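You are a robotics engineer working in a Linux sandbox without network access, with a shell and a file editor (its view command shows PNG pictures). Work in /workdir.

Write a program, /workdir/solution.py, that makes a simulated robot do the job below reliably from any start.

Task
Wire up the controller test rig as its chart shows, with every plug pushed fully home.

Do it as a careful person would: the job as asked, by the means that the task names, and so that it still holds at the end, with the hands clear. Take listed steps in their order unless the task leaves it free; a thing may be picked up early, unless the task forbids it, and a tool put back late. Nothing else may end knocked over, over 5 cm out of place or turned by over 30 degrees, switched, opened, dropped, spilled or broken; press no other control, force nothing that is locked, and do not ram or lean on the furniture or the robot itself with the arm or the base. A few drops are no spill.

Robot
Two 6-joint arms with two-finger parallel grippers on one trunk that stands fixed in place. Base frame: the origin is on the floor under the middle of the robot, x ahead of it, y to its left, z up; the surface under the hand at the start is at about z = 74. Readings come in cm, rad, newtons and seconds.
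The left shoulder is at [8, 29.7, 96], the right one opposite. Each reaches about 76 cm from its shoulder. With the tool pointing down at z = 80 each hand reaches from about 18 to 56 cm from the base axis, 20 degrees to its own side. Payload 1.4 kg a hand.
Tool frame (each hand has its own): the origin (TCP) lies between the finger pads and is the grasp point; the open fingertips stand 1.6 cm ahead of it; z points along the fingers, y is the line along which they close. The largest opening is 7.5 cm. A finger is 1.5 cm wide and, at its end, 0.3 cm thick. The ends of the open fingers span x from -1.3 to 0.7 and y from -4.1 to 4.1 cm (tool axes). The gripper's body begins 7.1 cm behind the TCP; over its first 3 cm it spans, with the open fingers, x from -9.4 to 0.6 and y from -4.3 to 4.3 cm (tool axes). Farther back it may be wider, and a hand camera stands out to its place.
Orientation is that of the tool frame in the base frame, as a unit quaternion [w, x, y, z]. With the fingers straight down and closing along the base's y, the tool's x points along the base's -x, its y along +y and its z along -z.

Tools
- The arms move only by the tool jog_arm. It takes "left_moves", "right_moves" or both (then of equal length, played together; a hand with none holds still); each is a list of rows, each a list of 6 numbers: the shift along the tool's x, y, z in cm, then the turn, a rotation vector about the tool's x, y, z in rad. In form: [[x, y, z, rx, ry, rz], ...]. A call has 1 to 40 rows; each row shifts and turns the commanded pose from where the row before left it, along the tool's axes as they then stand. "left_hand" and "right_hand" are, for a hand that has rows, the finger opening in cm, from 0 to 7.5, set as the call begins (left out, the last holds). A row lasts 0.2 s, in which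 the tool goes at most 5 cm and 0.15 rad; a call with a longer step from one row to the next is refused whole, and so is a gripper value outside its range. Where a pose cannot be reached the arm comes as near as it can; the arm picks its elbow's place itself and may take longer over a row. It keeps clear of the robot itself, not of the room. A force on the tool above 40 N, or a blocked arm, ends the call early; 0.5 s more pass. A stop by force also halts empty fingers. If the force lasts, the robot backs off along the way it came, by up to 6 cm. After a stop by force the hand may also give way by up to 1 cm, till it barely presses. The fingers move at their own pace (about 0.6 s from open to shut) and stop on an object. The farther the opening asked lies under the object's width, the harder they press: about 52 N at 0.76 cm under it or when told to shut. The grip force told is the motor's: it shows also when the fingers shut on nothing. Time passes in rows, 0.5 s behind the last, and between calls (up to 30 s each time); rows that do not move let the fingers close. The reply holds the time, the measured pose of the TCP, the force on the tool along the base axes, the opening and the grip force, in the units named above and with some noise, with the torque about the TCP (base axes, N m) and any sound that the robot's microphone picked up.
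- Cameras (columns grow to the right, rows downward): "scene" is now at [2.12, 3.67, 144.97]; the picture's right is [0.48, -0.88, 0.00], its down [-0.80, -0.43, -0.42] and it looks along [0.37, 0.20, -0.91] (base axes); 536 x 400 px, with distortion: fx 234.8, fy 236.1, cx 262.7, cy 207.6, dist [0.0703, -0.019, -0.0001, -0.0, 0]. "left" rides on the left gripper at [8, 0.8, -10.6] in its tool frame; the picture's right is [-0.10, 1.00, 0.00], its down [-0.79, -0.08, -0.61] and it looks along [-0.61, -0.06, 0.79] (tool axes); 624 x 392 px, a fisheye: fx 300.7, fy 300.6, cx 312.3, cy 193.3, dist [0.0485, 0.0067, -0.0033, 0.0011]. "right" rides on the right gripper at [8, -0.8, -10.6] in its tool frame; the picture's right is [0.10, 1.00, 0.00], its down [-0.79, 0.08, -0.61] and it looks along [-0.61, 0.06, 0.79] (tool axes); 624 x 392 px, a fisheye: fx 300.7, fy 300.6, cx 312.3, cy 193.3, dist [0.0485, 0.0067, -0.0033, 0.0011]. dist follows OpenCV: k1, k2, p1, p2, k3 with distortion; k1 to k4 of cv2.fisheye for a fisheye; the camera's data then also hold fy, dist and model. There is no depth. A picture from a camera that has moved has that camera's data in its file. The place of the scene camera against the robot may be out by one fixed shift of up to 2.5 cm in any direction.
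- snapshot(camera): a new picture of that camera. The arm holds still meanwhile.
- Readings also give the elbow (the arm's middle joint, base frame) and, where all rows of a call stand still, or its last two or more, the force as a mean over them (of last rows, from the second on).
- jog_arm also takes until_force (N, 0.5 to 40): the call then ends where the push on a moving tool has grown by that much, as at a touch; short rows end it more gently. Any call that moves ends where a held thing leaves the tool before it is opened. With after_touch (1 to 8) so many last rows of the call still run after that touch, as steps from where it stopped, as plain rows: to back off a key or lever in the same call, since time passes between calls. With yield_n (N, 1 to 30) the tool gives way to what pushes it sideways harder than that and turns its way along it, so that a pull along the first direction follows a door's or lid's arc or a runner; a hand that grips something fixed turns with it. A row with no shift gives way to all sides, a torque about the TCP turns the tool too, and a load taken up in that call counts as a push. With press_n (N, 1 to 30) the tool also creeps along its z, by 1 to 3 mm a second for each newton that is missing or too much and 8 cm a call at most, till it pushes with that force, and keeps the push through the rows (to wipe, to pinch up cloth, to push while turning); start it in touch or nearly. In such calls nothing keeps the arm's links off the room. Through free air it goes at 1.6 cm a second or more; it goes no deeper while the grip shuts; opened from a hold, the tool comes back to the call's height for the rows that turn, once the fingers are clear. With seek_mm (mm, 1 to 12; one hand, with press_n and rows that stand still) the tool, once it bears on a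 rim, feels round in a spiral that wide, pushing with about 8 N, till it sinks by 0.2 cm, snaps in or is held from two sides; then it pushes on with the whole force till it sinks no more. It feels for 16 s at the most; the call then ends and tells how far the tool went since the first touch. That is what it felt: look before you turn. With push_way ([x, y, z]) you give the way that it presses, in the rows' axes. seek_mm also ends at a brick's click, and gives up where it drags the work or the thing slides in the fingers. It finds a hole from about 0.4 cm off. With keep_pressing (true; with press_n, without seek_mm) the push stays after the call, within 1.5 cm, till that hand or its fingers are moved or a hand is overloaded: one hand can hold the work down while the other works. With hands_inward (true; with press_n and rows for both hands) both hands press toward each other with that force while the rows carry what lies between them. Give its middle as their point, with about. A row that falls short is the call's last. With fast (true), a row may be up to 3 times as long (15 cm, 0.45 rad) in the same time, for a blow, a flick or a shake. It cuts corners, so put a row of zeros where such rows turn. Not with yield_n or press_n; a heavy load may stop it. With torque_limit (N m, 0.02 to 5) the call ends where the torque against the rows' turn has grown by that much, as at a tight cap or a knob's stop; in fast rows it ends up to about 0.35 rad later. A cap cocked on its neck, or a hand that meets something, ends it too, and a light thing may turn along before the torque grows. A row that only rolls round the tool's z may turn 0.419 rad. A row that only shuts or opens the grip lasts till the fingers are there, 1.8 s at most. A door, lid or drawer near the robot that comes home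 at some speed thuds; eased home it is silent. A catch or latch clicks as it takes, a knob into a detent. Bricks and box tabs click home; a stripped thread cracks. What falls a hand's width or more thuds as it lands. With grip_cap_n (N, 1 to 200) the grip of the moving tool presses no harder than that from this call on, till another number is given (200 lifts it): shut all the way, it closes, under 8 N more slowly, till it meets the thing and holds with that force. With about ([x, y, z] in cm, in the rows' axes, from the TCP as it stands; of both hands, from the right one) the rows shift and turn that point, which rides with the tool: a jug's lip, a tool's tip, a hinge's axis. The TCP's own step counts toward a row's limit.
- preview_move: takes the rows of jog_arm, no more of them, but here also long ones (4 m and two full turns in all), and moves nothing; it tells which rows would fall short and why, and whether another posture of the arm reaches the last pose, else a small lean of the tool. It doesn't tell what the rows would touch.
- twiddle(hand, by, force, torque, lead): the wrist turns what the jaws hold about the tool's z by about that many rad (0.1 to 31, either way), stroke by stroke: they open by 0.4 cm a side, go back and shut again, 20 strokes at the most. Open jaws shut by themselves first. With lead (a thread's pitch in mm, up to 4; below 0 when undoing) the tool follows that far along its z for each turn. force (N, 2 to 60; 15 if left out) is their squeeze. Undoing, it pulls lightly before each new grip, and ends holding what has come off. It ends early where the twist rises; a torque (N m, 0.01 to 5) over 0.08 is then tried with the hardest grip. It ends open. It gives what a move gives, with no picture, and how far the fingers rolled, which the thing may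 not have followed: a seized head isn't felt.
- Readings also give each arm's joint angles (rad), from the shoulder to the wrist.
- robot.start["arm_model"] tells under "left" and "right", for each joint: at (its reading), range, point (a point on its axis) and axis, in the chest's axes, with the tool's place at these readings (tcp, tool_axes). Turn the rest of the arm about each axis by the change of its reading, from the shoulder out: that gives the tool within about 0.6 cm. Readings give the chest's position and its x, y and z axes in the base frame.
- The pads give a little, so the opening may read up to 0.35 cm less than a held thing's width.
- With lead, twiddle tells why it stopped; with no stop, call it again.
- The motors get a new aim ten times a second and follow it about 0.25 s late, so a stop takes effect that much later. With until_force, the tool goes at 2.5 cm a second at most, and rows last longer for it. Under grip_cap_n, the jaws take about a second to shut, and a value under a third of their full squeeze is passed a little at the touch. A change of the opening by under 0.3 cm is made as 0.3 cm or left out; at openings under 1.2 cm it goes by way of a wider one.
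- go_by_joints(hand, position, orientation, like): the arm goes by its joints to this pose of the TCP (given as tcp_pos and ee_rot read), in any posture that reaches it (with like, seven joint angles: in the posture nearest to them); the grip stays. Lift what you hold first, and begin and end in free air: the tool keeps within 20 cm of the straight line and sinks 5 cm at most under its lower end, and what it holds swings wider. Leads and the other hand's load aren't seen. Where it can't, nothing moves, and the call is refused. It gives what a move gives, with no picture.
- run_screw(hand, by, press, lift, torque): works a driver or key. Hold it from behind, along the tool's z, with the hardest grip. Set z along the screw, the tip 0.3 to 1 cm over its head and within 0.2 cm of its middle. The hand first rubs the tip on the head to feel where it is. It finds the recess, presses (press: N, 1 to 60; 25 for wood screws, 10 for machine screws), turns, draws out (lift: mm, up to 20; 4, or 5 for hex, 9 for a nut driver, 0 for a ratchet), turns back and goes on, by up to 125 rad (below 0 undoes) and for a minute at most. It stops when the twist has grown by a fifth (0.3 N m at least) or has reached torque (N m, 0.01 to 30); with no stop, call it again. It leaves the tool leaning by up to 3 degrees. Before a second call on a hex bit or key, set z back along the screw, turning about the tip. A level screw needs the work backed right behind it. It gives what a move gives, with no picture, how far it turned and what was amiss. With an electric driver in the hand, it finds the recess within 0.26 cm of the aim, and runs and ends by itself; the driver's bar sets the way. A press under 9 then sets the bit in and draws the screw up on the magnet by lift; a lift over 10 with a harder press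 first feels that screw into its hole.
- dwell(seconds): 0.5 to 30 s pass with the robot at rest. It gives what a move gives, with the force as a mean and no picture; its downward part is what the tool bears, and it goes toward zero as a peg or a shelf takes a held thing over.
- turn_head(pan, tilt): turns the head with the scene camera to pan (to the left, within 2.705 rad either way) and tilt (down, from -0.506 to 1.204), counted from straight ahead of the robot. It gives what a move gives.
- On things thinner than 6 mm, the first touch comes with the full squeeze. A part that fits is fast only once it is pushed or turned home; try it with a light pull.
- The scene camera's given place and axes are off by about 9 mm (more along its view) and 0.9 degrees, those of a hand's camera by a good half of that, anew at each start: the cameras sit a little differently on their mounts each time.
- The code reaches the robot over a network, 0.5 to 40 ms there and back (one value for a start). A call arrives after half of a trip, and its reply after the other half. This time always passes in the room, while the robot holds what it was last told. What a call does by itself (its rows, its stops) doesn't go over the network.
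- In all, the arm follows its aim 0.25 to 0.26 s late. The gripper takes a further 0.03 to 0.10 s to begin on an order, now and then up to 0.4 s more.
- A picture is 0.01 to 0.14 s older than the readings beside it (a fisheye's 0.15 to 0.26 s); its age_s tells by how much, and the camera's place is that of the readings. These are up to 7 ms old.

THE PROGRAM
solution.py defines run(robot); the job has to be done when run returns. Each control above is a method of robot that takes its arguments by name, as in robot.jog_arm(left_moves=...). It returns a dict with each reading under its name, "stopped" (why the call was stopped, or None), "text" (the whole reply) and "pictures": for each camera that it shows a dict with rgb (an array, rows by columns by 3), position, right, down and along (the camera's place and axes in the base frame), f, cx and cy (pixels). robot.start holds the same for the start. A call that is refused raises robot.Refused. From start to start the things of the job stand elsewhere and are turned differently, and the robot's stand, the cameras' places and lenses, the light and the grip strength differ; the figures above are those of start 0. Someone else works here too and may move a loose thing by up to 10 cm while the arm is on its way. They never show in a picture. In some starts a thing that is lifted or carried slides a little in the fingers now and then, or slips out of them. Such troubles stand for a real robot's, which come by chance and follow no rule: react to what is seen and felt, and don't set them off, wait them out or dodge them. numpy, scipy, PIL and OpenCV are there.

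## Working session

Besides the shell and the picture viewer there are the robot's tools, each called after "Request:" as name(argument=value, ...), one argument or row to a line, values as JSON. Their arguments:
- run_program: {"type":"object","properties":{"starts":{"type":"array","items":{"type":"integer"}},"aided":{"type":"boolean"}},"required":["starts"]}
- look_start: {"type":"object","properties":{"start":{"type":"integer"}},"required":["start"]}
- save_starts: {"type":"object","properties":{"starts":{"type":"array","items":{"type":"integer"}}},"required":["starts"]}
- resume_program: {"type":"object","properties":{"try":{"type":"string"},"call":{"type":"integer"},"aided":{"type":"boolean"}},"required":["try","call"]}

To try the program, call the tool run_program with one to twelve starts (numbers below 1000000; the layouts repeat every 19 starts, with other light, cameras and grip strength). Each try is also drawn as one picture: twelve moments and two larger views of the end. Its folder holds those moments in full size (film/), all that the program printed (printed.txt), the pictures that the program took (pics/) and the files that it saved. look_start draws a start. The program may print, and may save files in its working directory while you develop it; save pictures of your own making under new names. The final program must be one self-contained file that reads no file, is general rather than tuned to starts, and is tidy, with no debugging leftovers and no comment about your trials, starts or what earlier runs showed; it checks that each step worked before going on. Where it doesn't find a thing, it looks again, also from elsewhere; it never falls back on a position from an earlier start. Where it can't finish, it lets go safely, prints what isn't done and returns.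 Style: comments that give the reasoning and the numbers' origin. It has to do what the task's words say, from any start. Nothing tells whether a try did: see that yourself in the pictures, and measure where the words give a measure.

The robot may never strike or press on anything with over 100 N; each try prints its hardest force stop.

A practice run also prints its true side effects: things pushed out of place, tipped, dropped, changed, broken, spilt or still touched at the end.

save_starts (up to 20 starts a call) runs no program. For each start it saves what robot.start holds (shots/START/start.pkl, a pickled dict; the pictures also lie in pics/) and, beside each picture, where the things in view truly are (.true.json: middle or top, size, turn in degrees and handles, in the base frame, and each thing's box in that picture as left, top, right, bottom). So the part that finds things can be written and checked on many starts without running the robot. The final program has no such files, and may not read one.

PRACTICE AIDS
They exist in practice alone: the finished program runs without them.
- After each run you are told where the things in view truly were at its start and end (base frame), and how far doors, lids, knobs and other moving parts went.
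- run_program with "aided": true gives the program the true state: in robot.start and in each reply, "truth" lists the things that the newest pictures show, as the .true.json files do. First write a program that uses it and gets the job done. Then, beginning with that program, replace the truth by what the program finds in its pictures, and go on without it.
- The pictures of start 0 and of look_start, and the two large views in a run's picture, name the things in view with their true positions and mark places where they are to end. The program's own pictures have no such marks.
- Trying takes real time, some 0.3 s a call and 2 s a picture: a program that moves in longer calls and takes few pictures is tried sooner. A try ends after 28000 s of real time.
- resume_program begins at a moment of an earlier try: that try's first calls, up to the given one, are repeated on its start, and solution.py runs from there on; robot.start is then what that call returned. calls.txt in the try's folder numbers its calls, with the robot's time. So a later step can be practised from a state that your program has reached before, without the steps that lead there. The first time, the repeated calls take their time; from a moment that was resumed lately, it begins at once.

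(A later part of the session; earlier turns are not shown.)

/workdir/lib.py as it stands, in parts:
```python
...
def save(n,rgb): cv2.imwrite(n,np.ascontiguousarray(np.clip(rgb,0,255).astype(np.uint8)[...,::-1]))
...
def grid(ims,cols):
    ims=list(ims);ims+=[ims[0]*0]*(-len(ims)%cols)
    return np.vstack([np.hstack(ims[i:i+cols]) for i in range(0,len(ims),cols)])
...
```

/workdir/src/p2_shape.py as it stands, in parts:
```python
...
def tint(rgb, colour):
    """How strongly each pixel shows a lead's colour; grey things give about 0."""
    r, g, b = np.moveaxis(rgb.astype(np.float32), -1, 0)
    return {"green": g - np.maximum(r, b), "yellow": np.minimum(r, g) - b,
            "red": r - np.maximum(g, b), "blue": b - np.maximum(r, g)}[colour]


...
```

```bash
cd /workdir && grep -vE " (refit|watch|hover) " runs/014_start3/log.txt | cut -c1-330 | sed -e 's/the force on the tool //' -e 's/(the readings are from after the stop)//' | head -120
```

```text
10 l #3 mount 0.9121621621621622 [ 6.45  8.22 -0.6  -0.15  0.01  0.19] [-48.77 -13.95 -77.52] [ 1.36  1.5   3.49  0.33 -1.77  0.38]
19 r #6 mount 0.9060402684563759 [-3.35  3.12 10.45 -0.07  0.02 -0.01] [-47.41 -13.98 -78.16] [ 0.52  1.32  3.19  0.48 -1.37  0.23]
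23 l #8 SURVEY 0 [19, 20] barrel(-4.8,-14.4,+1) video(-11.9,-15.3,+33) video(-7.0,-23.1,+32) barrel(-5.1,-5.2,+2)
25 r #8 CHOSEN barrel 12 V True cost 0.1 room 2.42 40 1.9 False None
31 r #9 confirm 19 1.0 [ 0.17  0.2  -0.01 -0.    0.15  0.52]
38 r #14 down [ 0.14 -0.09  0.12] [-3.6 -2.   7.1]
40 r #14 gap 1.05 1.17
40 r #15 held [-1.65  0.01 -0.59]
54 r #23 push 4  [ 0.33 -0.    0.02] trim [0. 0. 0.] [-5.  -2.5  2. ] None
57 r #24 push 8  [0.53 0.   0.04] trim [0. 0. 0.] [-6.3  0.3  0.2] None
60 r #25 push 12  [0.58 0.   0.04] trim [0. 0. 0.] [-11.3   0.4   0.3] None
64 r #26 push 16  [0.66 0.01 0.05] trim [0. 0. 0.] [-15.7  -1.5  -0.4] None
67 r #26 jog 13 None  snap [-17.   -4.6  -6.5] [ 0.06  0.22 -0.04] [ -2.23 -16.55   1.18] [0.7  0.72 1.75 0.11 2.   0.58]
67 r #27 push 19 snap [1.06 0.   0.04] trim [0. 0. 0.] [-17.   -4.6  -6.5] None
69 r #28 RESULT 12 V snap 19 [-0.04 -0.01  0.05] [-1.9  1.  -2. ]
76 l #30 SURVEY 0 [16, 18] video(-7.0,-23.1,+31) barrel(-5.0,-4.9,+11) video(-11.9,-15.4,+31)
76 l #30 CHOSEN barrel POWER True cost 0.1 room 2.42 40 1.9 False None
83 l #31 confirm 21 0.99 [ 0.87 -0.24 -0.01 -0.1   0.47 -0.72]
88 l #34 down [0.08 0.19 0.09] [-2.1  0.9  5.7]
89 l #34 gap 1.05 1.17
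89 l #35 held [-1.71 -0.   -0.59]
102 l #42 push 4  [ 0.38  0.01 -0.  ] trim [0. 0. 0.] [-6.2  0.5  4.7] None
105 l #43 push 8  [0.61 0.01 0.  ] trim [0. 0. 0.] [-8.6 -0.7  3.7] None
109 l #44 push 12  [0.67 0.01 0.01] trim [0. 0. 0.] [-13.7   2.1   3.7] None
112 l #44 jog 13 None  snap [-15.3   1.4   0.4] [-0.04  0.15  0.01] [-2.32 -4.6   1.08] [ 0.54  0.58  2.05 -0.13  1.9   0.43]
112 l #45 push 16 snap [1.06 0.01 0.03] trim [0. 0. 0.] [-15.3   1.4   0.4] None
114 l #46 RESULT POWER snap 16 [-0.04  0.01  0.02] [-8.6  1.3  5.3]
120 l #48 SURVEY 0 [19, 17] video(-7.0,-23.2,+31) video(-11.9,-15.3,+33)
122 r #48 CHOSEN video IN True cost 0.2 room 1.97 40 1.9 False None
128 r #49 confirm 18 0.95 [ 0.11  0.98 -0.14 -0.29  0.81  1.26]
134 r #53 down [ 0.14 -0.04  0.07] [-10.   -6.4  18.3]
135 r #53 jog 3 0 stopped in row 1 (right hand): passed its limit at 40 N ; the commanded pose is now the measured one None [-1.2 -0.2  0. ] [-0.02  0.02  0.02] [ -8.72 -24.26  -1.31] [ 0.54  0.52  2.36 -0.43  1.54 -0.03]
135 r #53 gap 2.31 2.07
142 l #55 SURVEY 0 [15, 17] video(-6.8,-23.1,+31) video(-11.9,-15.3,+33)
142 l #55 CHOSEN video VIDEO True cost 1.0 room 0.97 40 2.2 False None
150 l #56 confirm 15 0.91 [-0.06 -0.04 -0.05 -0.36  0.91 -0.45]
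156 l #60 down [0.23 0.01 0.09] [-0.8  2.3  1.3]
157 l #60 gap 1.97 2.07
157 l #61 held [-2.07 -0.2  -0.6 ]
172 l #68 push 4  [ 0.62 -0.16 -0.06] trim [ 0.    0.17 -0.04] [-5.9  0.3  0.1] None
176 l #69 push 8  [ 0.65 -0.08 -0.18] trim [ 0.    0.27 -0.01] [-7.6 -3.1  0.9] None
179 l #70 push 12  [ 0.65 -0.08 -0.18] trim [ 0.    0.27 -0.01] [-12.6  -0.3   0.9] None
183 l #71 push 16  [ 0.66 -0.07 -0.17] trim [ 0.    0.27 -0.01] [-14.8  -0.2  -0.1] None
186 l #72 push 19  [ 0.66 -0.05 -0.17] trim [ 0.    0.27 -0.01] [-17.2   0.1   1.6] None
189 l #73 push 22  [ 0.67 -0.04 -0.16] trim [ 0.    0.27 -0.01] [-21.2   1.6   0.4] None
192 l #74 push 25  [ 0.67 -0.03 -0.16] trim [ 0.    0.27 -0.01] [-22.3  -1.3   3.7] None
195 l #75 push 28  [ 0.68 -0.01 -0.16] trim [ 0.    0.27 -0.01] [-23.  -2.   9.] None
198 l #76 RESULT VIDEO  28 [-0.26  0.02  0.12] [-9.8  0.4  6. ]
210 l #81 SURVEY 0 [18, 17] video(-6.2,-23.8,-29) video(-6.3,-9.4,-10)
210 l #81 CHOSEN video VIDEO True cost 0.1 room 1.97 40 1.9 False None
220 l #82 confirm 12 0.75 [-0.2  -0.   -0.06  0.16  0.79 -0.1 ]
224 l #85 down [0.03 0.16 0.11] [-2.8  0.7  6.1]
226 l #85 gap 1.97 2.07
226 l #86 held [-1.69 -0.01 -0.59]
237 l #92 push 4  [ 0.14 -0.06 -0.01] trim [ 0.   -0.07  0.17] [-3.4 -2.6 -0.9] None
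240 l #93 push 8  [ 0.25 -0.03 -0.01] trim [ 0.   -0.07  0.17] [-7.  -1.9  0.6] None
244 l #94 push 12  [ 0.41 -0.01 -0.  ] trim [ 0.   -0.07  0.17] [-9.3 -0.6  0.3] None
247 l #95 push 16  [ 0.72 -0.02  0.01] trim [ 0.   -0.07  0.17] [-8.6 -1.8 -3.2] None
251 l #95 jog 13 None  snap [-14.9  -1.   -2.4] [ 0.    0.26 -0.1 ] [-2.35 -9.19  1.08] [ 0.64  0.66  1.9  -0.02  1.97  0.52]
251 l #96 push 19 snap [ 0.9  -0.01  0.01] trim [ 0.   -0.07  0.17] [-14.9  -1.   -2.4] None
253 l #97 RESULT VIDEO snap 19 [-0.1  -0.01  0.01] [-6.4  0.6  2.1]
260 l #99 SURVEY 0 [15, 18] video(-6.2,-23.7,-26)
262 r #99 CHOSEN video IN True cost 1.3 room 1.97 40 1.6 False None
268 r #100 confirm 8 0.98 [ 0.49 -0.32 -0.14  0.58  1.01  0.15]
273 r #103 down [-0.03 -0.14  0.13] [-2.4  0.3  6.6]
274 r #103 gap 1.99 2.07
274 r #104 held [-1.55  0.   -0.56]
290 r #113 push 4  [-0.05  0.24 -0.  ] trim [ 0.   -0.14  0.01] [-10.7  -0.2   3.2] None
293 r #114 push 8  [-0.04  0.24  0.01] trim [ 0.   -0.29  0.01] [-12.4  -1.2   3.2] None
296 r #115 push 12  [-0.03  0.23  0.02] trim [ 0.   -0.29  0.01] [-17.8   0.6   2.5] None
299 r #116 push 16  [-0.03  0.23  0.02] trim [ 0.   -0.29  0.01] [-20.   -0.2   2.1] None
302 r #117 push 19  [-0.02  0.23  0.02] trim [ 0.   -0.29  0.01] [-23.6  -2.    3.1] None
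306 r #118 push 22  [-0.02  0.23  0.02] trim [ 0.   -0.29  0.01] [-26.1  -0.4   2.2] None
308 r #119 push 25  [-0.02  0.23  0.03] trim [ 0.   -0.29  0.01] [-28.1  -1.1   4.4] None
311 r #120 push 28  [-0.01  0.22 -0.04] trim [ 0.   -0.29  0.01] [-25.2  -0.4   3.8] None
313 r #121 RESULT IN  28 [-1.02  0.19 -0.06] [-5.3  0.6  0.2]
322 r #126 push 4  [-0.03  0.15 -0.1 ] trim [ 0.   -0.07  0.06] [-12.7  -0.5   6.8] None
325 r #127 push 8  [-0.03  0.15 -0.09] trim [ 0.   -0.16  0.12] [-15.   -1.6   3. ] None
329 r #128 push 12  [-0.02  0.15 -0.06] trim [ 0.   -0.16  0.12] [-17.5  -1.8   2.4] None
332 r #129 push 16  [-0.01  0.15 -0.08] trim [ 0.   -0.16  0.12] [-20.1   0.2   3.1] None
335 r #130 push 19  [-0.01  0.15 -0.07] trim [ 0.   -0.16  0.12] [-24.3  -0.9   4.4] None
338 r #131 push 22  [-0.01  0.15 -0.07] trim [ 0.   -0.16  0.12] [-24.6   1.6   2.1] None
341 r #132 push 25  [-0.    0.16 -0.07] trim [ 0.   -0.16  0.12] [-31.8  -2.2   8.8] None
342 r #132 jog 11 None stopped in row 6 (right hand): passed its limit at 40 N ; the commanded pose is now the measured one None [-12.8   0.9   7.2] [ 0.06 -0.31  0.02] [ -3.47 -24.7    0.85] [ 0.64  0.62  2.34 -0.74  2.12  0.37]
342 r #133 push 28  [ 0.01  0.15 -0.13] trim [ 0.   -0.16  0.12] [-12.8   0.9   7.2] stopped in row 6 (right hand): passed its limit at 40 N ; the commanded pose is now the measured one
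344 r #134 RESULT IN  28 [-1.01  0.15 -0.13] [-10.3   2.6   3.3]
355 r #141 push 4  [-0.   -0.11 -0.06] trim [ 0.   -0.04  0.07] [-3.9 -1.   0. ] None
358 r #142 push 8  [-0.   -0.08 -0.02] trim [0.   0.03 0.11] [-6.4 -1.3 -1.1] None
362 r #143 push 12  [ 0.   -0.06 -0.  ] trim [0.   0.03 0.11] [-11.5  -0.9  -0.3] None
365 r #144 push 16  [ 0.   -0.04  0.03] trim [0.   0.03 0.11] [-14.2  -1.   -2.3] None
368 r #145 push 19  [ 0.01 -0.02  0.06] trim [0.   0.03 0.11] [-16.5   0.1  -1.1] None
371 r #146 push 22  [ 0.01 -0.    0.12] trim [0.   0.03 0.11] [-18.2  -0.7   1. ] None
374 r #147 push 25  [0.02 0.01 0.07] trim [0.   0.03 0.11] [-21.6  -1.3  -0.3] None
377 r #148 push 28  [ 0.01  0.01 -0.12] trim [0.   0.03 0.11] [-25.9  -2.9   3.9] None
378 r #149 RESULT IN  28 [-1.01  0.   -0.13] [-4.   1.3 -1.3]
383 r #151 jog 6 None stopped in row 4 (right hand): passed its limit at 45 N ; the commanded pose is now the measured one None [-1.3 -0.6 12.3] [-0.17  2.32 -0.01] [ -8.37 -24.55  -0.6 ] [ 0.74  0.61  2.5  -0.85  2.15  0.4 ]
391 l #153 SURVEY 0 [14, 18] video(-5.4,-25.2,-27)
389 r #153 CHOSEN video IN True cost 1.1 room 1.97 40 1.9 False None
397 r #154 confirm 7 1.0 [ 0.24 -0.16 -0.14  0.49  0.97  0.1 ]
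401 r #157 down [ 0.14 -0.22  0.12] [-1.9  0.   3.5]
403 r #157 gap 1.97 2.07
403 r #158 held [-1.63  0.   -0.55]
419 r #167 push 4  [ 0.14  0.14 -0.19] trim [ 0.   -0.08  0.12] [-4.9  0.5  2.6] None
423 r #168 push 8  [0.36 0.04 0.01] trim [ 0.   -0.17  0.24] [-7.3 -2.  -0.5] None
426 r #169 push 12  [0.46 0.03 0.01] trim [ 0.   -0.17  0.24] [-8.3 -1.3 -1.5] None
430 r #170 push 16  [ 0.55  0.03 -0.01] trim [ 0.   -0.17  0.24] [-11.4   0.7  -0.7] None
433 r #170 jog 13 None  snap [-11.1   1.9  -4.5] [0.02 0.33 0.06] [ -2.27 -24.93   1.16] [ 0.54  0.58  2.06 -0.13  1.92  0.45]
433 r #171 push 19 snap [1.   0.04 0.01] trim [ 0.   -0.17  0.24] [-11.1   1.9  -4.5] None
435 r #172 RESULT IN snap 19 [-0.46  0.05 -0.75] [-3.4  0.5 -2.7]
```

```bash
cd /workdir && awk '($1>=128 && $1<=176) || ($1>=198 && $1<=206) ||($1>=274 && $1<=292) || $1>=378 && $1<=384 || $1>=430' runs/014_start3/log.txt | cut -c1-170; tail -5 runs/014_start3/calls.txt
```

```text
128 r #49 confirm 18 0.95 [ 0.11  0.98 -0.14 -0.29  0.81  1.26]
128 r #49 refit 18 1.0 [-0.4   0.65 -0.06 -1.07  2.17  1.58]
130 r #50 refit 13 1.0 [-0.17  0.34  0.38 -0.18  0.32  0.08]
130 r #50 hover 1.7 [ 0.98 -0.89  0.47]
131 r #51 refit 15 1.0 [ 0.09 -0.19 -0.26  0.15 -0.23 -0.26]
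131 r #51 hover 1.7 [ 0.37 -0.12  0.01]
132 r #52 refit 14 1.0 [ 0.01  0.01  0.17  0.15 -0.3  -0.04]
132 r #52 hover 0.8 [ 0.26 -0.1   0.08]
134 r #53 refit 13 1.0 [ 0.   -0.    0.01 -0.02 -0.18  0.24]
134 r #53 down [ 0.14 -0.04  0.07] [-10.   -6.4  18.3]
135 r #53 jog 3 0 stopped in row 1 (right hand): the force on the tool passed its limit at 40 N (the readings are from after the stop); the commanded pose is now the meas
135 r #53 gap 2.31 2.07
142 l #55 SURVEY 0 [15, 17] video(-6.8,-23.1,+31) video(-11.9,-15.3,+33)
142 l #55 CHOSEN video VIDEO True cost 1.0 room 0.97 40 2.2 False None
150 l #56 confirm 15 0.91 [-0.06 -0.04 -0.05 -0.36  0.91 -0.45]
150 l #56 refit 15 0.91 [-0.04 -0.04 -0.45 -1.05  1.77 -0.45]
151 l #57 refit 14 0.95 [ 0.1  -0.27 -0.59  0.32 -0.4  -0.24]
151 l #57 hover 1.7 [ 0.41 -0.06 -0.06]
152 l #58 refit 14 0.95 [ 0.11 -0.17 -0.02  0.05 -0.22 -0.34]
152 l #58 hover 1.7 [ 0.09 -0.   -0.15]
154 l #59 refit 13 0.96 [-0.09  0.12 -0.18 -0.04  0.12  0.23]
154 l #59 hover 0.8 [ 0.07 -0.01  0.04]
156 l #60 refit 13 0.94 [ 0.07 -0.08  0.31 -0.08  0.06 -0.29]
156 l #60 down [0.23 0.01 0.09] [-0.8  2.3  1.3]
157 l #60 gap 1.97 2.07
157 l #61 refit 14 0.43 [-3.96  6.4   0.15 -0.23  0.43 15.62]
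157 l #61 held [-2.07 -0.2  -0.6 ]
159 l #62 watch 15 0.58 sh [ -9.45 -14.85   1.08] rot [ 2.51  1.5  47.39] c [-2.21 -0.18 -0.52]
162 l #63 watch 12 0.54 sh [-3.92 -9.14  1.91] rot [ 0.03 -0.36  0.73] c [-2.24 -0.15 -0.5 ]
164 l #64 watch 12 0.63 sh [-2.23 -9.06  0.16] rot [ 2.38  1.23 -1.1 ] c [-2.36 -0.14 -0.42]
165 l #65 watch 12 0.68 sh [-1.34 -9.22  0.16] rot [ 0.64 -0.47 -0.69] c [-2.36 -0.14 -0.42]
166 l #66 watch 12 0.6 sh [-1.37 -9.23  0.09] rot [ 0.21 -0.25 -0.46] c [-2.36 -0.14 -0.42]
168 l #67 watch 12 0.61 sh [-0.54 -9.48  0.07] rot [-0.85 -0.12 -0.31] c [-2.36 -0.14 -0.42]
172 l #68 watch 12 0.58 sh [-0.38 -9.36 -0.06] rot [-0.91 -0.09 -0.16] c [-2.36 -0.14 -0.42]
172 l #68 push 4  [ 0.62 -0.16 -0.06] trim [ 0.    0.17 -0.04] [-5.9  0.3  0.1] None
176 l #69 watch 12 0.57 sh [-0.35 -9.27 -0.17] rot [-0.81  0.29 -0.4 ] c [-2.36 -0.14 -0.42]
176 l #69 push 8  [ 0.65 -0.08 -0.18] trim [ 0.    0.27 -0.01] [-7.6 -3.1  0.9] None
198 l #76 watch 13 0.75 sh [-0.26 -9.18  0.12] rot [-1.12 -6.6  -0.55] c [-2.49 -0.14 -0.41]
198 l #76 RESULT VIDEO  28 [-0.26  0.02  0.12] [-9.8  0.4  6. ]
200 l #77 watch 11 0.63 sh [-1.55 -8.79 -0.38] rot [ 0.19 -0.98  0.64] c [-2.49 -0.11 -0.42]
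274 r #103 gap 1.99 2.07
274 r #104 refit 7 1.0 [-0.04 -0.06 -0.27  0.56  1.59 -0.26]
274 r #104 held [-1.55  0.   -0.56]
276 r #105 watch 5 1.0 sh [ -6.19 -23.8   -0.72] rot [  0.26   1.61 -26.14] c [-1.55 -0.01 -0.55]
278 r #106 watch 6 0.81 sh [ -3.74 -25.03   0.01] rot [-0.7   0.25 -1.77] c [-1.55 -0.   -0.55]
279 r #107 watch 7 0.88 sh [ -2.39 -24.94   0.14] rot [ 0.08 -0.34 -0.06] c [-1.55 -0.   -0.54]
280 r #108 watch 7 0.79 sh [ -1.72 -24.72  -0.49] rot [ 0.31 16.63  0.18] c [-1.12  0.01 -0.21]
282 r #109 watch 8 0.93 sh [ -1.69 -25.05  -0.17] rot [0.39 1.29 0.66] c [-1.12  0.02 -0.2 ]
283 r #110 watch 8 0.86 sh [ -1.52 -24.89  -0.13] rot [-0.03  0.23  0.11] c [-1.12  0.02 -0.21]
285 r #111 watch 8 0.89 sh [ -1.48 -24.92  -0.06] rot [-0.06 -0.02 -0.14] c [-1.12  0.01 -0.2 ]
287 r #112 watch 7 0.83 sh [ -1.04 -24.71  -0.02] rot [-0.22 -0.4  -0.05] c [-1.12  0.01 -0.2 ]
290 r #113 watch 7 0.89 sh [ -1.05 -24.71  -0.01] rot [ 0.48 -0.3   0.44] c [-1.12  0.01 -0.2 ]
290 r #113 push 4  [-0.05  0.24 -0.  ] trim [ 0.   -0.14  0.01] [-10.7  -0.2   3.2] None
378 r #149 watch 7 0.79 sh [ -1.01 -24.95  -0.13] rot [-0.44  0.45  0.23] c [-1.12  0.01 -0.2 ]
378 r #149 RESULT IN  28 [-1.01  0.   -0.13] [-4.   1.3 -1.3]
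383 r #151 jog 6 None stopped in row 4 (right hand): the force on the tool passed its limit at 45 N (the readings are from after the stop); the commanded pose is now the 
430 r #170 watch 8 0.73 sh [ -0.45 -24.92   0.  ] rot [0.89 0.5  0.09] c [-1.7  -0.   -0.54]
430 r #170 push 16  [ 0.55  0.03 -0.01] trim [ 0.   -0.17  0.24] [-11.4   0.7  -0.7] None
433 r #170 jog 13 None  snap [-11.1   1.9  -4.5] [0.02 0.33 0.06] [ -2.27 -24.93   1.16] [ 0.54  0.58  2.06 -0.13  1.92  0.45]
433 r #171 watch 8 0.67 sh [ -0.   -24.91   0.01] rot [ 1.11 -0.36 -0.05] c [-1.7   0.   -0.56]
433 r #171 push 19 snap [1.   0.04 0.01] trim [ 0.   -0.17  0.24] [-11.1   1.9  -4.5] None
435 r #172 watch 8 0.83 sh [ -0.46 -24.9   -0.75] rot [ 1.42 19.91  0.26] c [-1.26 -0.   -0.22]
435 r #172 RESULT IN snap 19 [-0.46  0.05 -0.75] [-3.4  0.5 -2.7]
380 440.3 s jog_arm
381 441.8 s jog_arm
382 441.8 s snapshot
383 441.9 s snapshot
384 445.4 s jog_arm
```

```bash
cd /workdir && cat >> lib.py <<'EOF'
def pics(run):
    d=glob.glob('/workdir/runs/%s*/pics/'%run)[0]
    fs=sorted((f for f in os.listdir(d) if f.endswith('png') and not f.startswith('000')),key=lambda f:int(f.split('_')[0]))
    return [None]+[d+f for f in fs]
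def show(run,ids,cols=4,crop=(200,40,440,260),s=2,name='v/a.png'):
    fs=pics(run);ims=[]
    for i in ids:
        im=cv2.imread(fs[i])[crop[1]:crop[3],crop[0]:crop[2],::-1]
        im=cv2.resize((255*(im/255.)**.75).astype(np.uint8),None,fx=s,fy=s,interpolation=cv2.INTER_CUBIC if s>1 else cv2.INTER_AREA)[::-1,::-1].copy()
        cv2.putText(im,str(i),(5,20),0,.7,(255,0,255),2);ims.append(im)
    save(name,grid(ims,cols))
EOF
python -c "
from lib import *
show('014_start3',[52,53,60,61,62,67,69,75,104,110,113,148],4,(230,90,400,240),2.6)"
```

```text
(no output)
```

View /workdir/v/a.png

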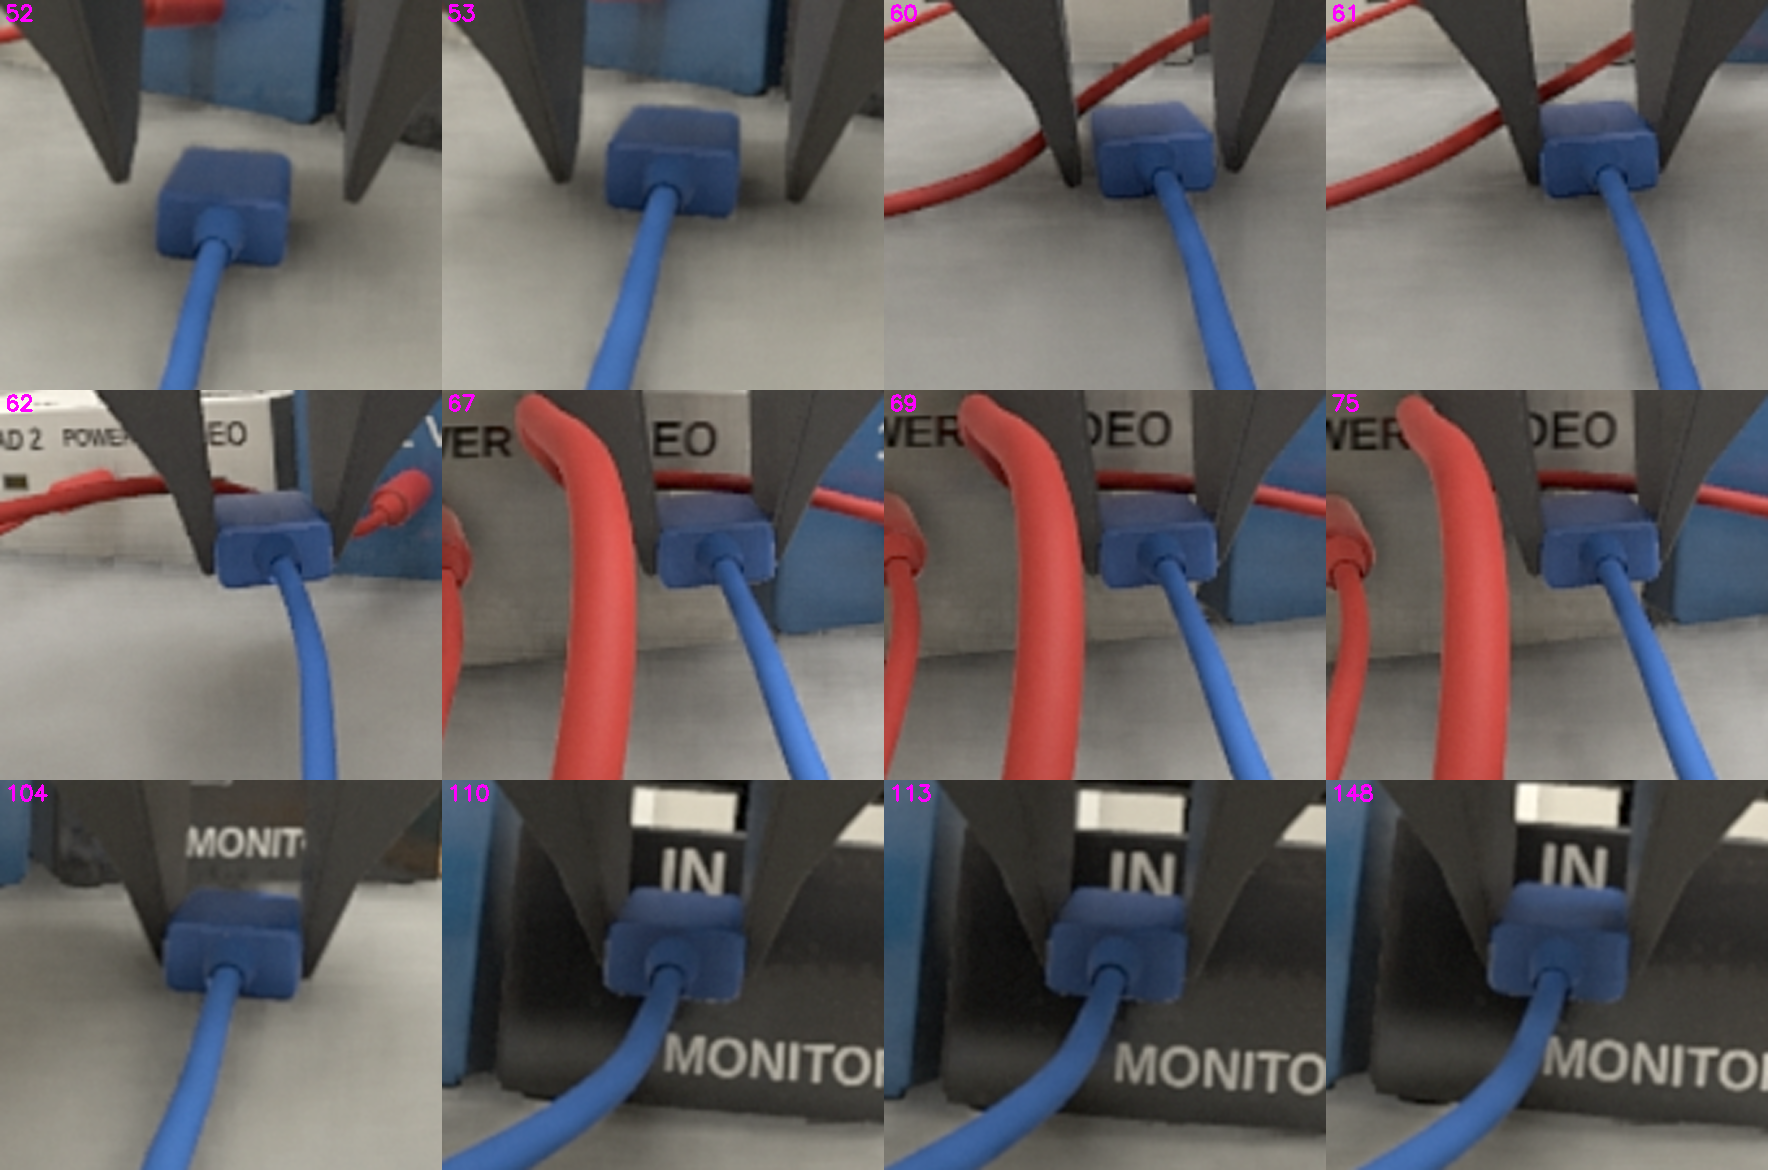

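```bash
cd /workdir && grep -E " (jog|CHOSEN|down|gap|held|RESULT|check|SURVEY) " runs/014_start8/log.txt | sed -e 's/the force on the tool //' -e 's/(the readings are from after the stop)//' -e 's/; the commanded pose is now the measured one//' | grep -v " snap \[.*\] \[.*\] \[.*\] \[" | cut -c1-200
```

```text
25 l #8 SURVEY 0 [19, 18] barrel(-10.5,-13.7,-17) video(-7.3,-17.5,+7) barrel(-7.8,-5.0,-17) video(-6.2,-26.7,+5)
24 r #8 CHOSEN video IN True cost 0.1 room 1.97 40 1.9 False None
37 r #13 down [ 0.02 -0.17  0.15] [-9.5 -1.3 17.8]
38 r #14 down [ 0.02 -0.16  0.14] [-15.   -2.6  29.7]
39 r #15 down [ 0.05 -0.17  0.14] [-17.5  -5.6  33.3]
40 r #15 jog 3 0 stopped in row 1 (right hand): passed its limit at 42 N  None [-4.9 -2.4 12.9] [0.15 0.12 0.13] [ -7.99 -26.89  -1.3 ] [ 0.59  0.47  2.41 -0.42  1.87  0.41]
40 r #15 gap 2.54 2.07
47 l #17 SURVEY 0 [20, 19] barrel(-10.5,-13.7,-17) video(-7.3,-17.5,+6) barrel(-7.8,-4.9,-16) video(-5.8,-26.6,+6)
47 l #17 CHOSEN barrel POWER True cost 0.2 room 2.42 40 1.9 False None
60 l #22 down [-0.04 -0.03  0.05] [-6.2  2.3 13.2]
61 l #22 gap 1.05 1.17
61 l #23 held [-1.61  0.16 -0.66]
100 l #38 RESULT POWER  28 [-1.27  0.17 -0.01] [-1.7 -0.4 -0.9]
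135 l #51 RESULT POWER  28 [-0.82  0.17 -0.03] [-3.3 -0.4 -3.2]
172 l #64 RESULT POWER  28 [-1.09 -0.1  -0.01] [-4.3  1.6  1.2]
182 l #68 SURVEY 0 [20, 18] barrel(-10.2,-14.5,-31) barrel(-5.6,-5.0,-20) video(-7.3,-17.6,+7) video(-5.8,-26.6,+6)
182 l #68 CHOSEN barrel POWER True cost 0.1 room 2.42 40 1.9 False None
197 l #72 down [-0.06 -0.01  0.05] [-8.9  5.1 13.8]
198 l #72 gap 1.05 1.17
198 l #73 held [-1.62  0.08 -0.63]
214 l #80 SURVEY 0 [20, 18] barrel(-4.8,-4.9,-15) barrel(-10.2,-14.5,-29) video(-7.3,-17.5,+7) video(-5.8,-26.6,+5)
216 r #80 CHOSEN barrel 12 V True cost 0.9 room 2.42 40 1.9 False None
227 r #84 down [ 0.08 -0.08  0.13] [-0.2  0.1  3.8]
228 r #84 gap 1.05 1.17
228 r #85 held [-1.89 -0.02 -0.56]
256 r #98 RESULT 12 V snap 16 [-0.15 -0.02  0.08] [-2.3 -0.2 -3.6]
262 l #100 SURVEY 0 [17, 17] barrel(-4.6,-4.3,+10) video(-5.8,-26.7,+5) video(-7.3,-17.5,+9)
262 l #100 CHOSEN barrel POWER True cost 1.2 room 2.42 40 1.6 False None
276 l #105 down [0.03 0.14 0.06] [-0.2  0.3  3.9]
277 l #105 gap 1.05 1.17
277 l #106 held [-1.44 -0.02 -0.58]
305 l #119 RESULT POWER snap 16 [-0.    0.01  0.02] [-4.1 -1.   3.2]
311 l #121 SURVEY 0 [16, 17] video(-5.8,-26.6,+5) video(-7.3,-17.6,+4)
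313 r #121 CHOSEN video IN True cost 1.3 room 1.97 40 1.6 False None
324 r #125 down [-0.01 -0.1   0.16] [-6.4 -0.7 12.8]
326 r #126 down [ 0.01 -0.11  0.16] [-10.3  -3.9  22.8]
327 r #127 down [ 0.01 -0.09  0.14] [-17.7  -5.7  34. ]
328 r #127 jog 3 0 stopped in row 1 (right hand): passed its limit at 40 N  None [2.2 1.1 2.2] [-0.07  0.04  0.07] [ -7.5  -26.46  -1.25] [ 0.58  0.48  2.39 -0.43  1.85  0.39]
328 r #127 gap 2.73 2.07
333 l #129 SURVEY 0 [17, 17] video(-5.6,-26.2,+8) video(-7.3,-17.5,+6)
332 r #129 CHOSEN video IN True cost 2.3 room 1.97 40 2.2 False None
344 r #133 down [-0.19 -0.19  0.13] [-7.7 -2.2 15. ]
345 r #133 gap 2.0 2.07
345 r #134 held [-2.27  0.02 -0.62]
368 r #144 RESULT IN snap 16 [-0.16  0.01  0.06] [-5.3 -0.1  2. ]
375 l #146 SURVEY 0 [16, 16] video(-7.3,-17.6,+4)
375 l #146 CHOSEN video VIDEO True cost 15.1 room -0.73 40 1.9 False None
390 l #152 down [0.04 0.03 0.08] [-0.9  1.1  1. ]
391 l #152 gap 2.0 2.07
391 l #153 held [-1.83  0.12 -0.62]
433 l #170 RESULT VIDEO  28 [-0.83  0.02 -0.02] [-3.7 -4.7 -0.3]
471 l #185 RESULT VIDEO  28 [-1.07 -0.23 -0.06] [-4.2 -0.7 -1. ]
506 l #198 RESULT VIDEO  28 [-1.1  -0.26 -0.17] [-6.9 -3.8 -0.7]
518 l #202 SURVEY 0 [16, 14] video(-5.5,-8.5,+28)
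518 l #202 CHOSEN video VIDEO True cost 0.1 room 1.97 40 1.9 False None
534 l #207 down [ 0.15 -0.15  0.16] [-3.2  1.2  7.1]
535 l #208 down [ 0.19 -0.19  0.14] [-4.   0.5 12.1]
536 l #208 gap 2.0 2.07
536 l #209 held [-1.59 -0.01 -0.58]
575 l #226 RESULT VIDEO  28 [-1.02 -0.06 -0.09] [-11.4  -2.1   4.1]
606 l #238 RESULT VIDEO  28 [-1.02 -0.03 -0.09] [-9.9 -0.5  5.2]
637 l #250 RESULT VIDEO  28 [-1.03  0.28 -0.13] [-0.5 -2.2 -2.2]
648 l #254 SURVEY 0 [16, 14] video(-5.2,-8.8,+25)
648 l #254 CHOSEN video VIDEO True cost 1.3 room 1.86 40 1.6 False None
664 l #259 down [0.04 0.15 0.07] [-3.9  3.2  3.3]
665 l #259 gap 1.97 2.07
665 l #260 held [-1.41 -0.02 -0.55]
704 l #277 RESULT VIDEO  28 [-1.13  0.15 -0.14] [-4.  -0.8 -0.3]
735 l #289 RESULT VIDEO  28 [-1.12  0.14 -0.13] [-2.6 -1.7 -0.2]
767 l #302 RESULT VIDEO  28 [-1.13  0.13 -0.19] [-2.9 -3.  -0.4]
772 l #304 jog 6 None stopped in row 5 (left hand): passed its limit at 47 N  None [-3.2  0.9 16.6] [ 0.23  2.62 -0.06] [-8.03 -9.81 -0.5 ] [ 0.86  0.66  2.35 -0.74  2.24  0.44]
779 l #306 SURVEY 0 [16, 16] video(-4.9,-9.3,+20)
779 l #306 CHOSEN video VIDEO True cost 2.8 room 0.96 40 2.2 False None
796 l #311 down [-0.08  0.25  0.07] [-3.3  2.7  5.1]
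797 l #311 gap 2.0 2.07
797 l #312 held [-2.14  0.   -0.59]
825 l #324 RESULT VIDEO snap 19 [-0.14  0.07  0.02] [-3.9  1.2 -0.5]
839 l #328 check POWER 0.94 [-0.04  0.01 -0.  ]
839 l #328 check 12 V 0.97 [-0.12 -0.06 -0.  ]
839 l #328 check VIDEO 0.95 [-0.    0.06  0.  ]
839 l #328 check IN 0.78 [-0.08  0.02 -0.  ]
839 l #328 SURVEY 1 [15, 15, 18, 18] 
```

```bash
cd /workdir && cat > t3.py <<'EOF'
from lib import *
fs=pics('014_start3')
def px(i,x,y,col,row):  # from the montage's coordinates
    u=400-1-(x-col*442)/2.6;v=240-1-(y-row*390)/2.6
    im=cv2.imread(fs[i])[...,::-1].astype(float);return im[int(v)-1:int(v)+2,int(u)-1:int(u)+2].mean((0,1)).round()
for n,a in dict(top104=(104,235,905,0,2),rear104=(104,185,965,0,2),sup110=(110,455,880,1,2),top110=(110,690,905,1,2),rear110=(110,720,975,1,2),dark110=(110,560,1000,1,2),fing110=(110,600,850,1,2),sup52=(52,260,60,0,0),top52=(52,230,170,0,0),mat52=(52,100,300,0,0),
  sup69=(69,1290,580,2,1),top69=(69,1160,510,2,1),rear69=(69,1120,565,2,1),cord69=(69,1230,700,2,1),red69=(69,1040,650,2,1),face69=(69,1100,620,2,1)).items(): print(n,px(*a))
EOF
python t3.py; python -c "
from lib import *
show('014_start8',[23,27,30,38,153,160,170,209,215,226,250,302],4,(230,90,400,240),2.6)"
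```

```text
top104 [34. 44. 67.]
rear104 [19. 32. 56.]
sup110 [27. 58. 86.]
top110 [37. 50. 79.]
rear110 [23. 35. 58.]
dark110 [10. 10.  8.]
fing110 [32. 30. 26.]
sup52 [46. 65. 84.]
top52 [38. 51. 79.]
mat52 [122. 119. 107.]
sup69 [43. 62. 84.]
top69 [42. 48. 71.]
rear69 [26. 40. 71.]
cord69 [ 55.  99. 183.]
red69 [169.  48.  42.]
face69 [75. 69. 59.]
```

View /workdir/v/a.png

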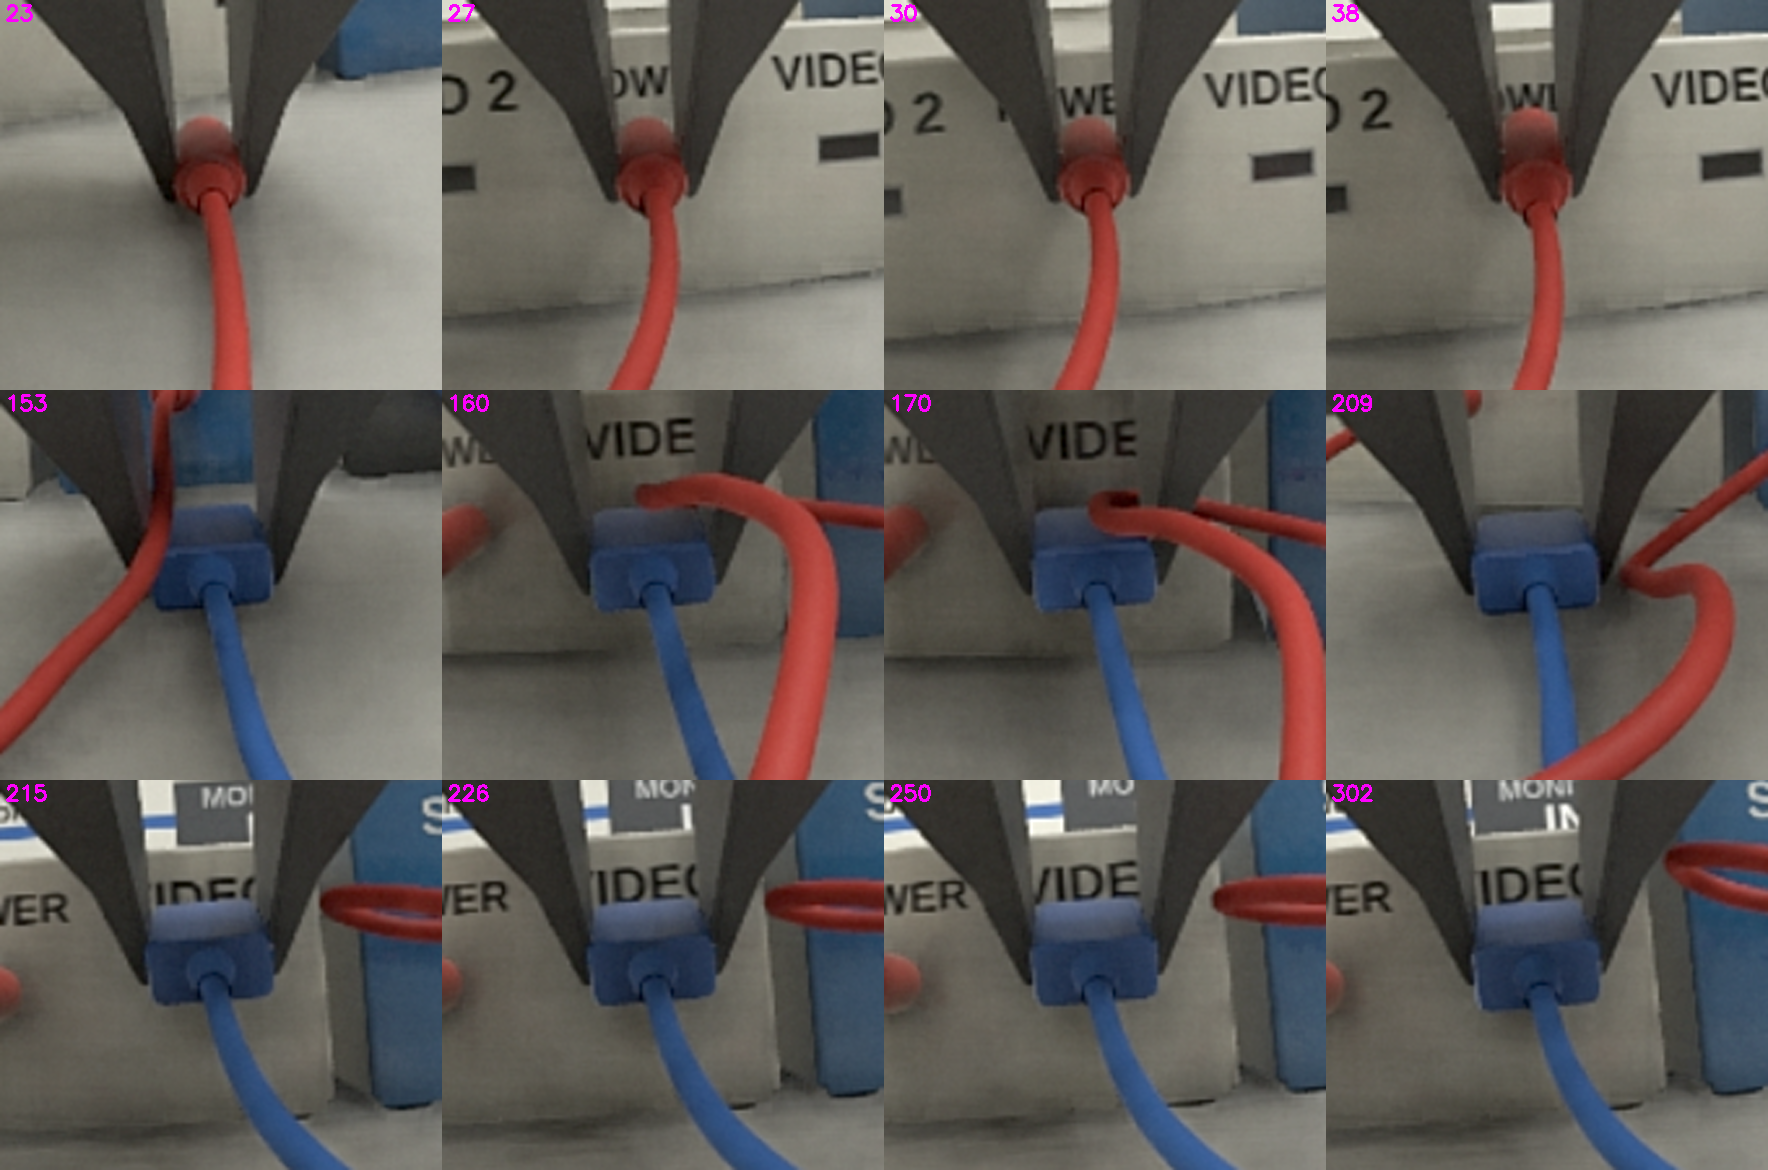

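```bash
cd /workdir && awk '$1>=536 && $1<=552' runs/014_start8/log.txt | grep -E "watch|push" | cut -c1-130 | head -12; cat > t3.py <<'EOF'
from lib import *
ims=[]
for run,ids,col in (('014_start8',[215,250,160,209],'blue'),('014_start3',[104,110,62],'blue'),('014_start8',[27],'red'),('013',[20,43,86,65],None)):
    fs=pics(run)
    for i in ids:
        side='left' if 'left' in fs[i] else 'right'
        ref=cv2.imread(fs[3 if side=='left' else 6])[...,::-1];mat=np.median(ref[40:110,250:380].reshape(-1,3),0)
        im=cv2.imread(fs[i])[...,::-1]*(mat.mean()/mat)
        c=col or ('green' if i in(20,65) else 'yellow')
        t=tint(im,c);ch=t/(im.max(2)+15)
        a=np.clip(im[115:205,270:360],0,255);a=255*(a/255)**.7
        b=np.repeat(np.clip(ch[115:205,270:360]*600+60,0,255)[...,None],3,2);d=np.repeat(np.clip(t[115:205,270:360]*3+60,0,255)[...,None],3,2)
        ims.append(cv2.resize(np.vstack([a[::-1,::-1],d[::-1,::-1],b[::-1,::-1]]).astype(np.uint8),None,fx=1.7,fy=1.7,interpolation=cv2.INTER_CUBIC))
save('v/a.png',grid(ims,12))
EOF
python t3.py
```

```text
538 l #210 watch 14 0.88 sh [-5.11 -9.16 -0.8 ] rot [-0.74  1.43 25.19] c [-1.58  0.01 -0.57]
540 l #211 watch 14 1.0 sh [-3.95 -9.   -0.72] rot [-0.65 17.28  0.54] c [-1.16  0.02 -0.21]
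542 l #212 watch 14 1.0 sh [-1.93 -9.3   0.43] rot [-0.51 -0.3  -0.03] c [-1.16  0.01 -0.2 ]
543 l #213 watch 14 1.0 sh [-1.44 -9.32  0.32] rot [-0.42 -0.77 -0.1 ] c [-1.16  0.01 -0.2 ]
544 l #214 watch 14 1.0 sh [-1.34 -9.24  0.2 ] rot [-0.57 -0.21 -0.12] c [-1.16  0.01 -0.21]
546 l #215 watch 14 0.96 sh [-1.25 -9.32  0.14] rot [-0.6  -0.43 -0.13] c [-1.16  0.01 -0.2 ]
547 l #216 watch 14 0.96 sh [-1.37 -9.21 -0.01] rot [-0.13  0.05 -0.11] c [-1.16  0.01 -0.21]
549 l #217 watch 14 1.0 sh [-1.05 -9.34 -0.06] rot [ 0.5   0.57 -0.1 ] c [-1.16  0.01 -0.21]
552 l #218 watch 14 0.93 sh [-1.05 -9.34 -0.06] rot [ 0.15  0.43 -0.27] c [-1.16  0.01 -0.2 ]
552 l #218 push 4  [-0.05 -0.15 -0.07] trim [0.   0.09 0.04] [-5.5 -1.8  1.3] None
```

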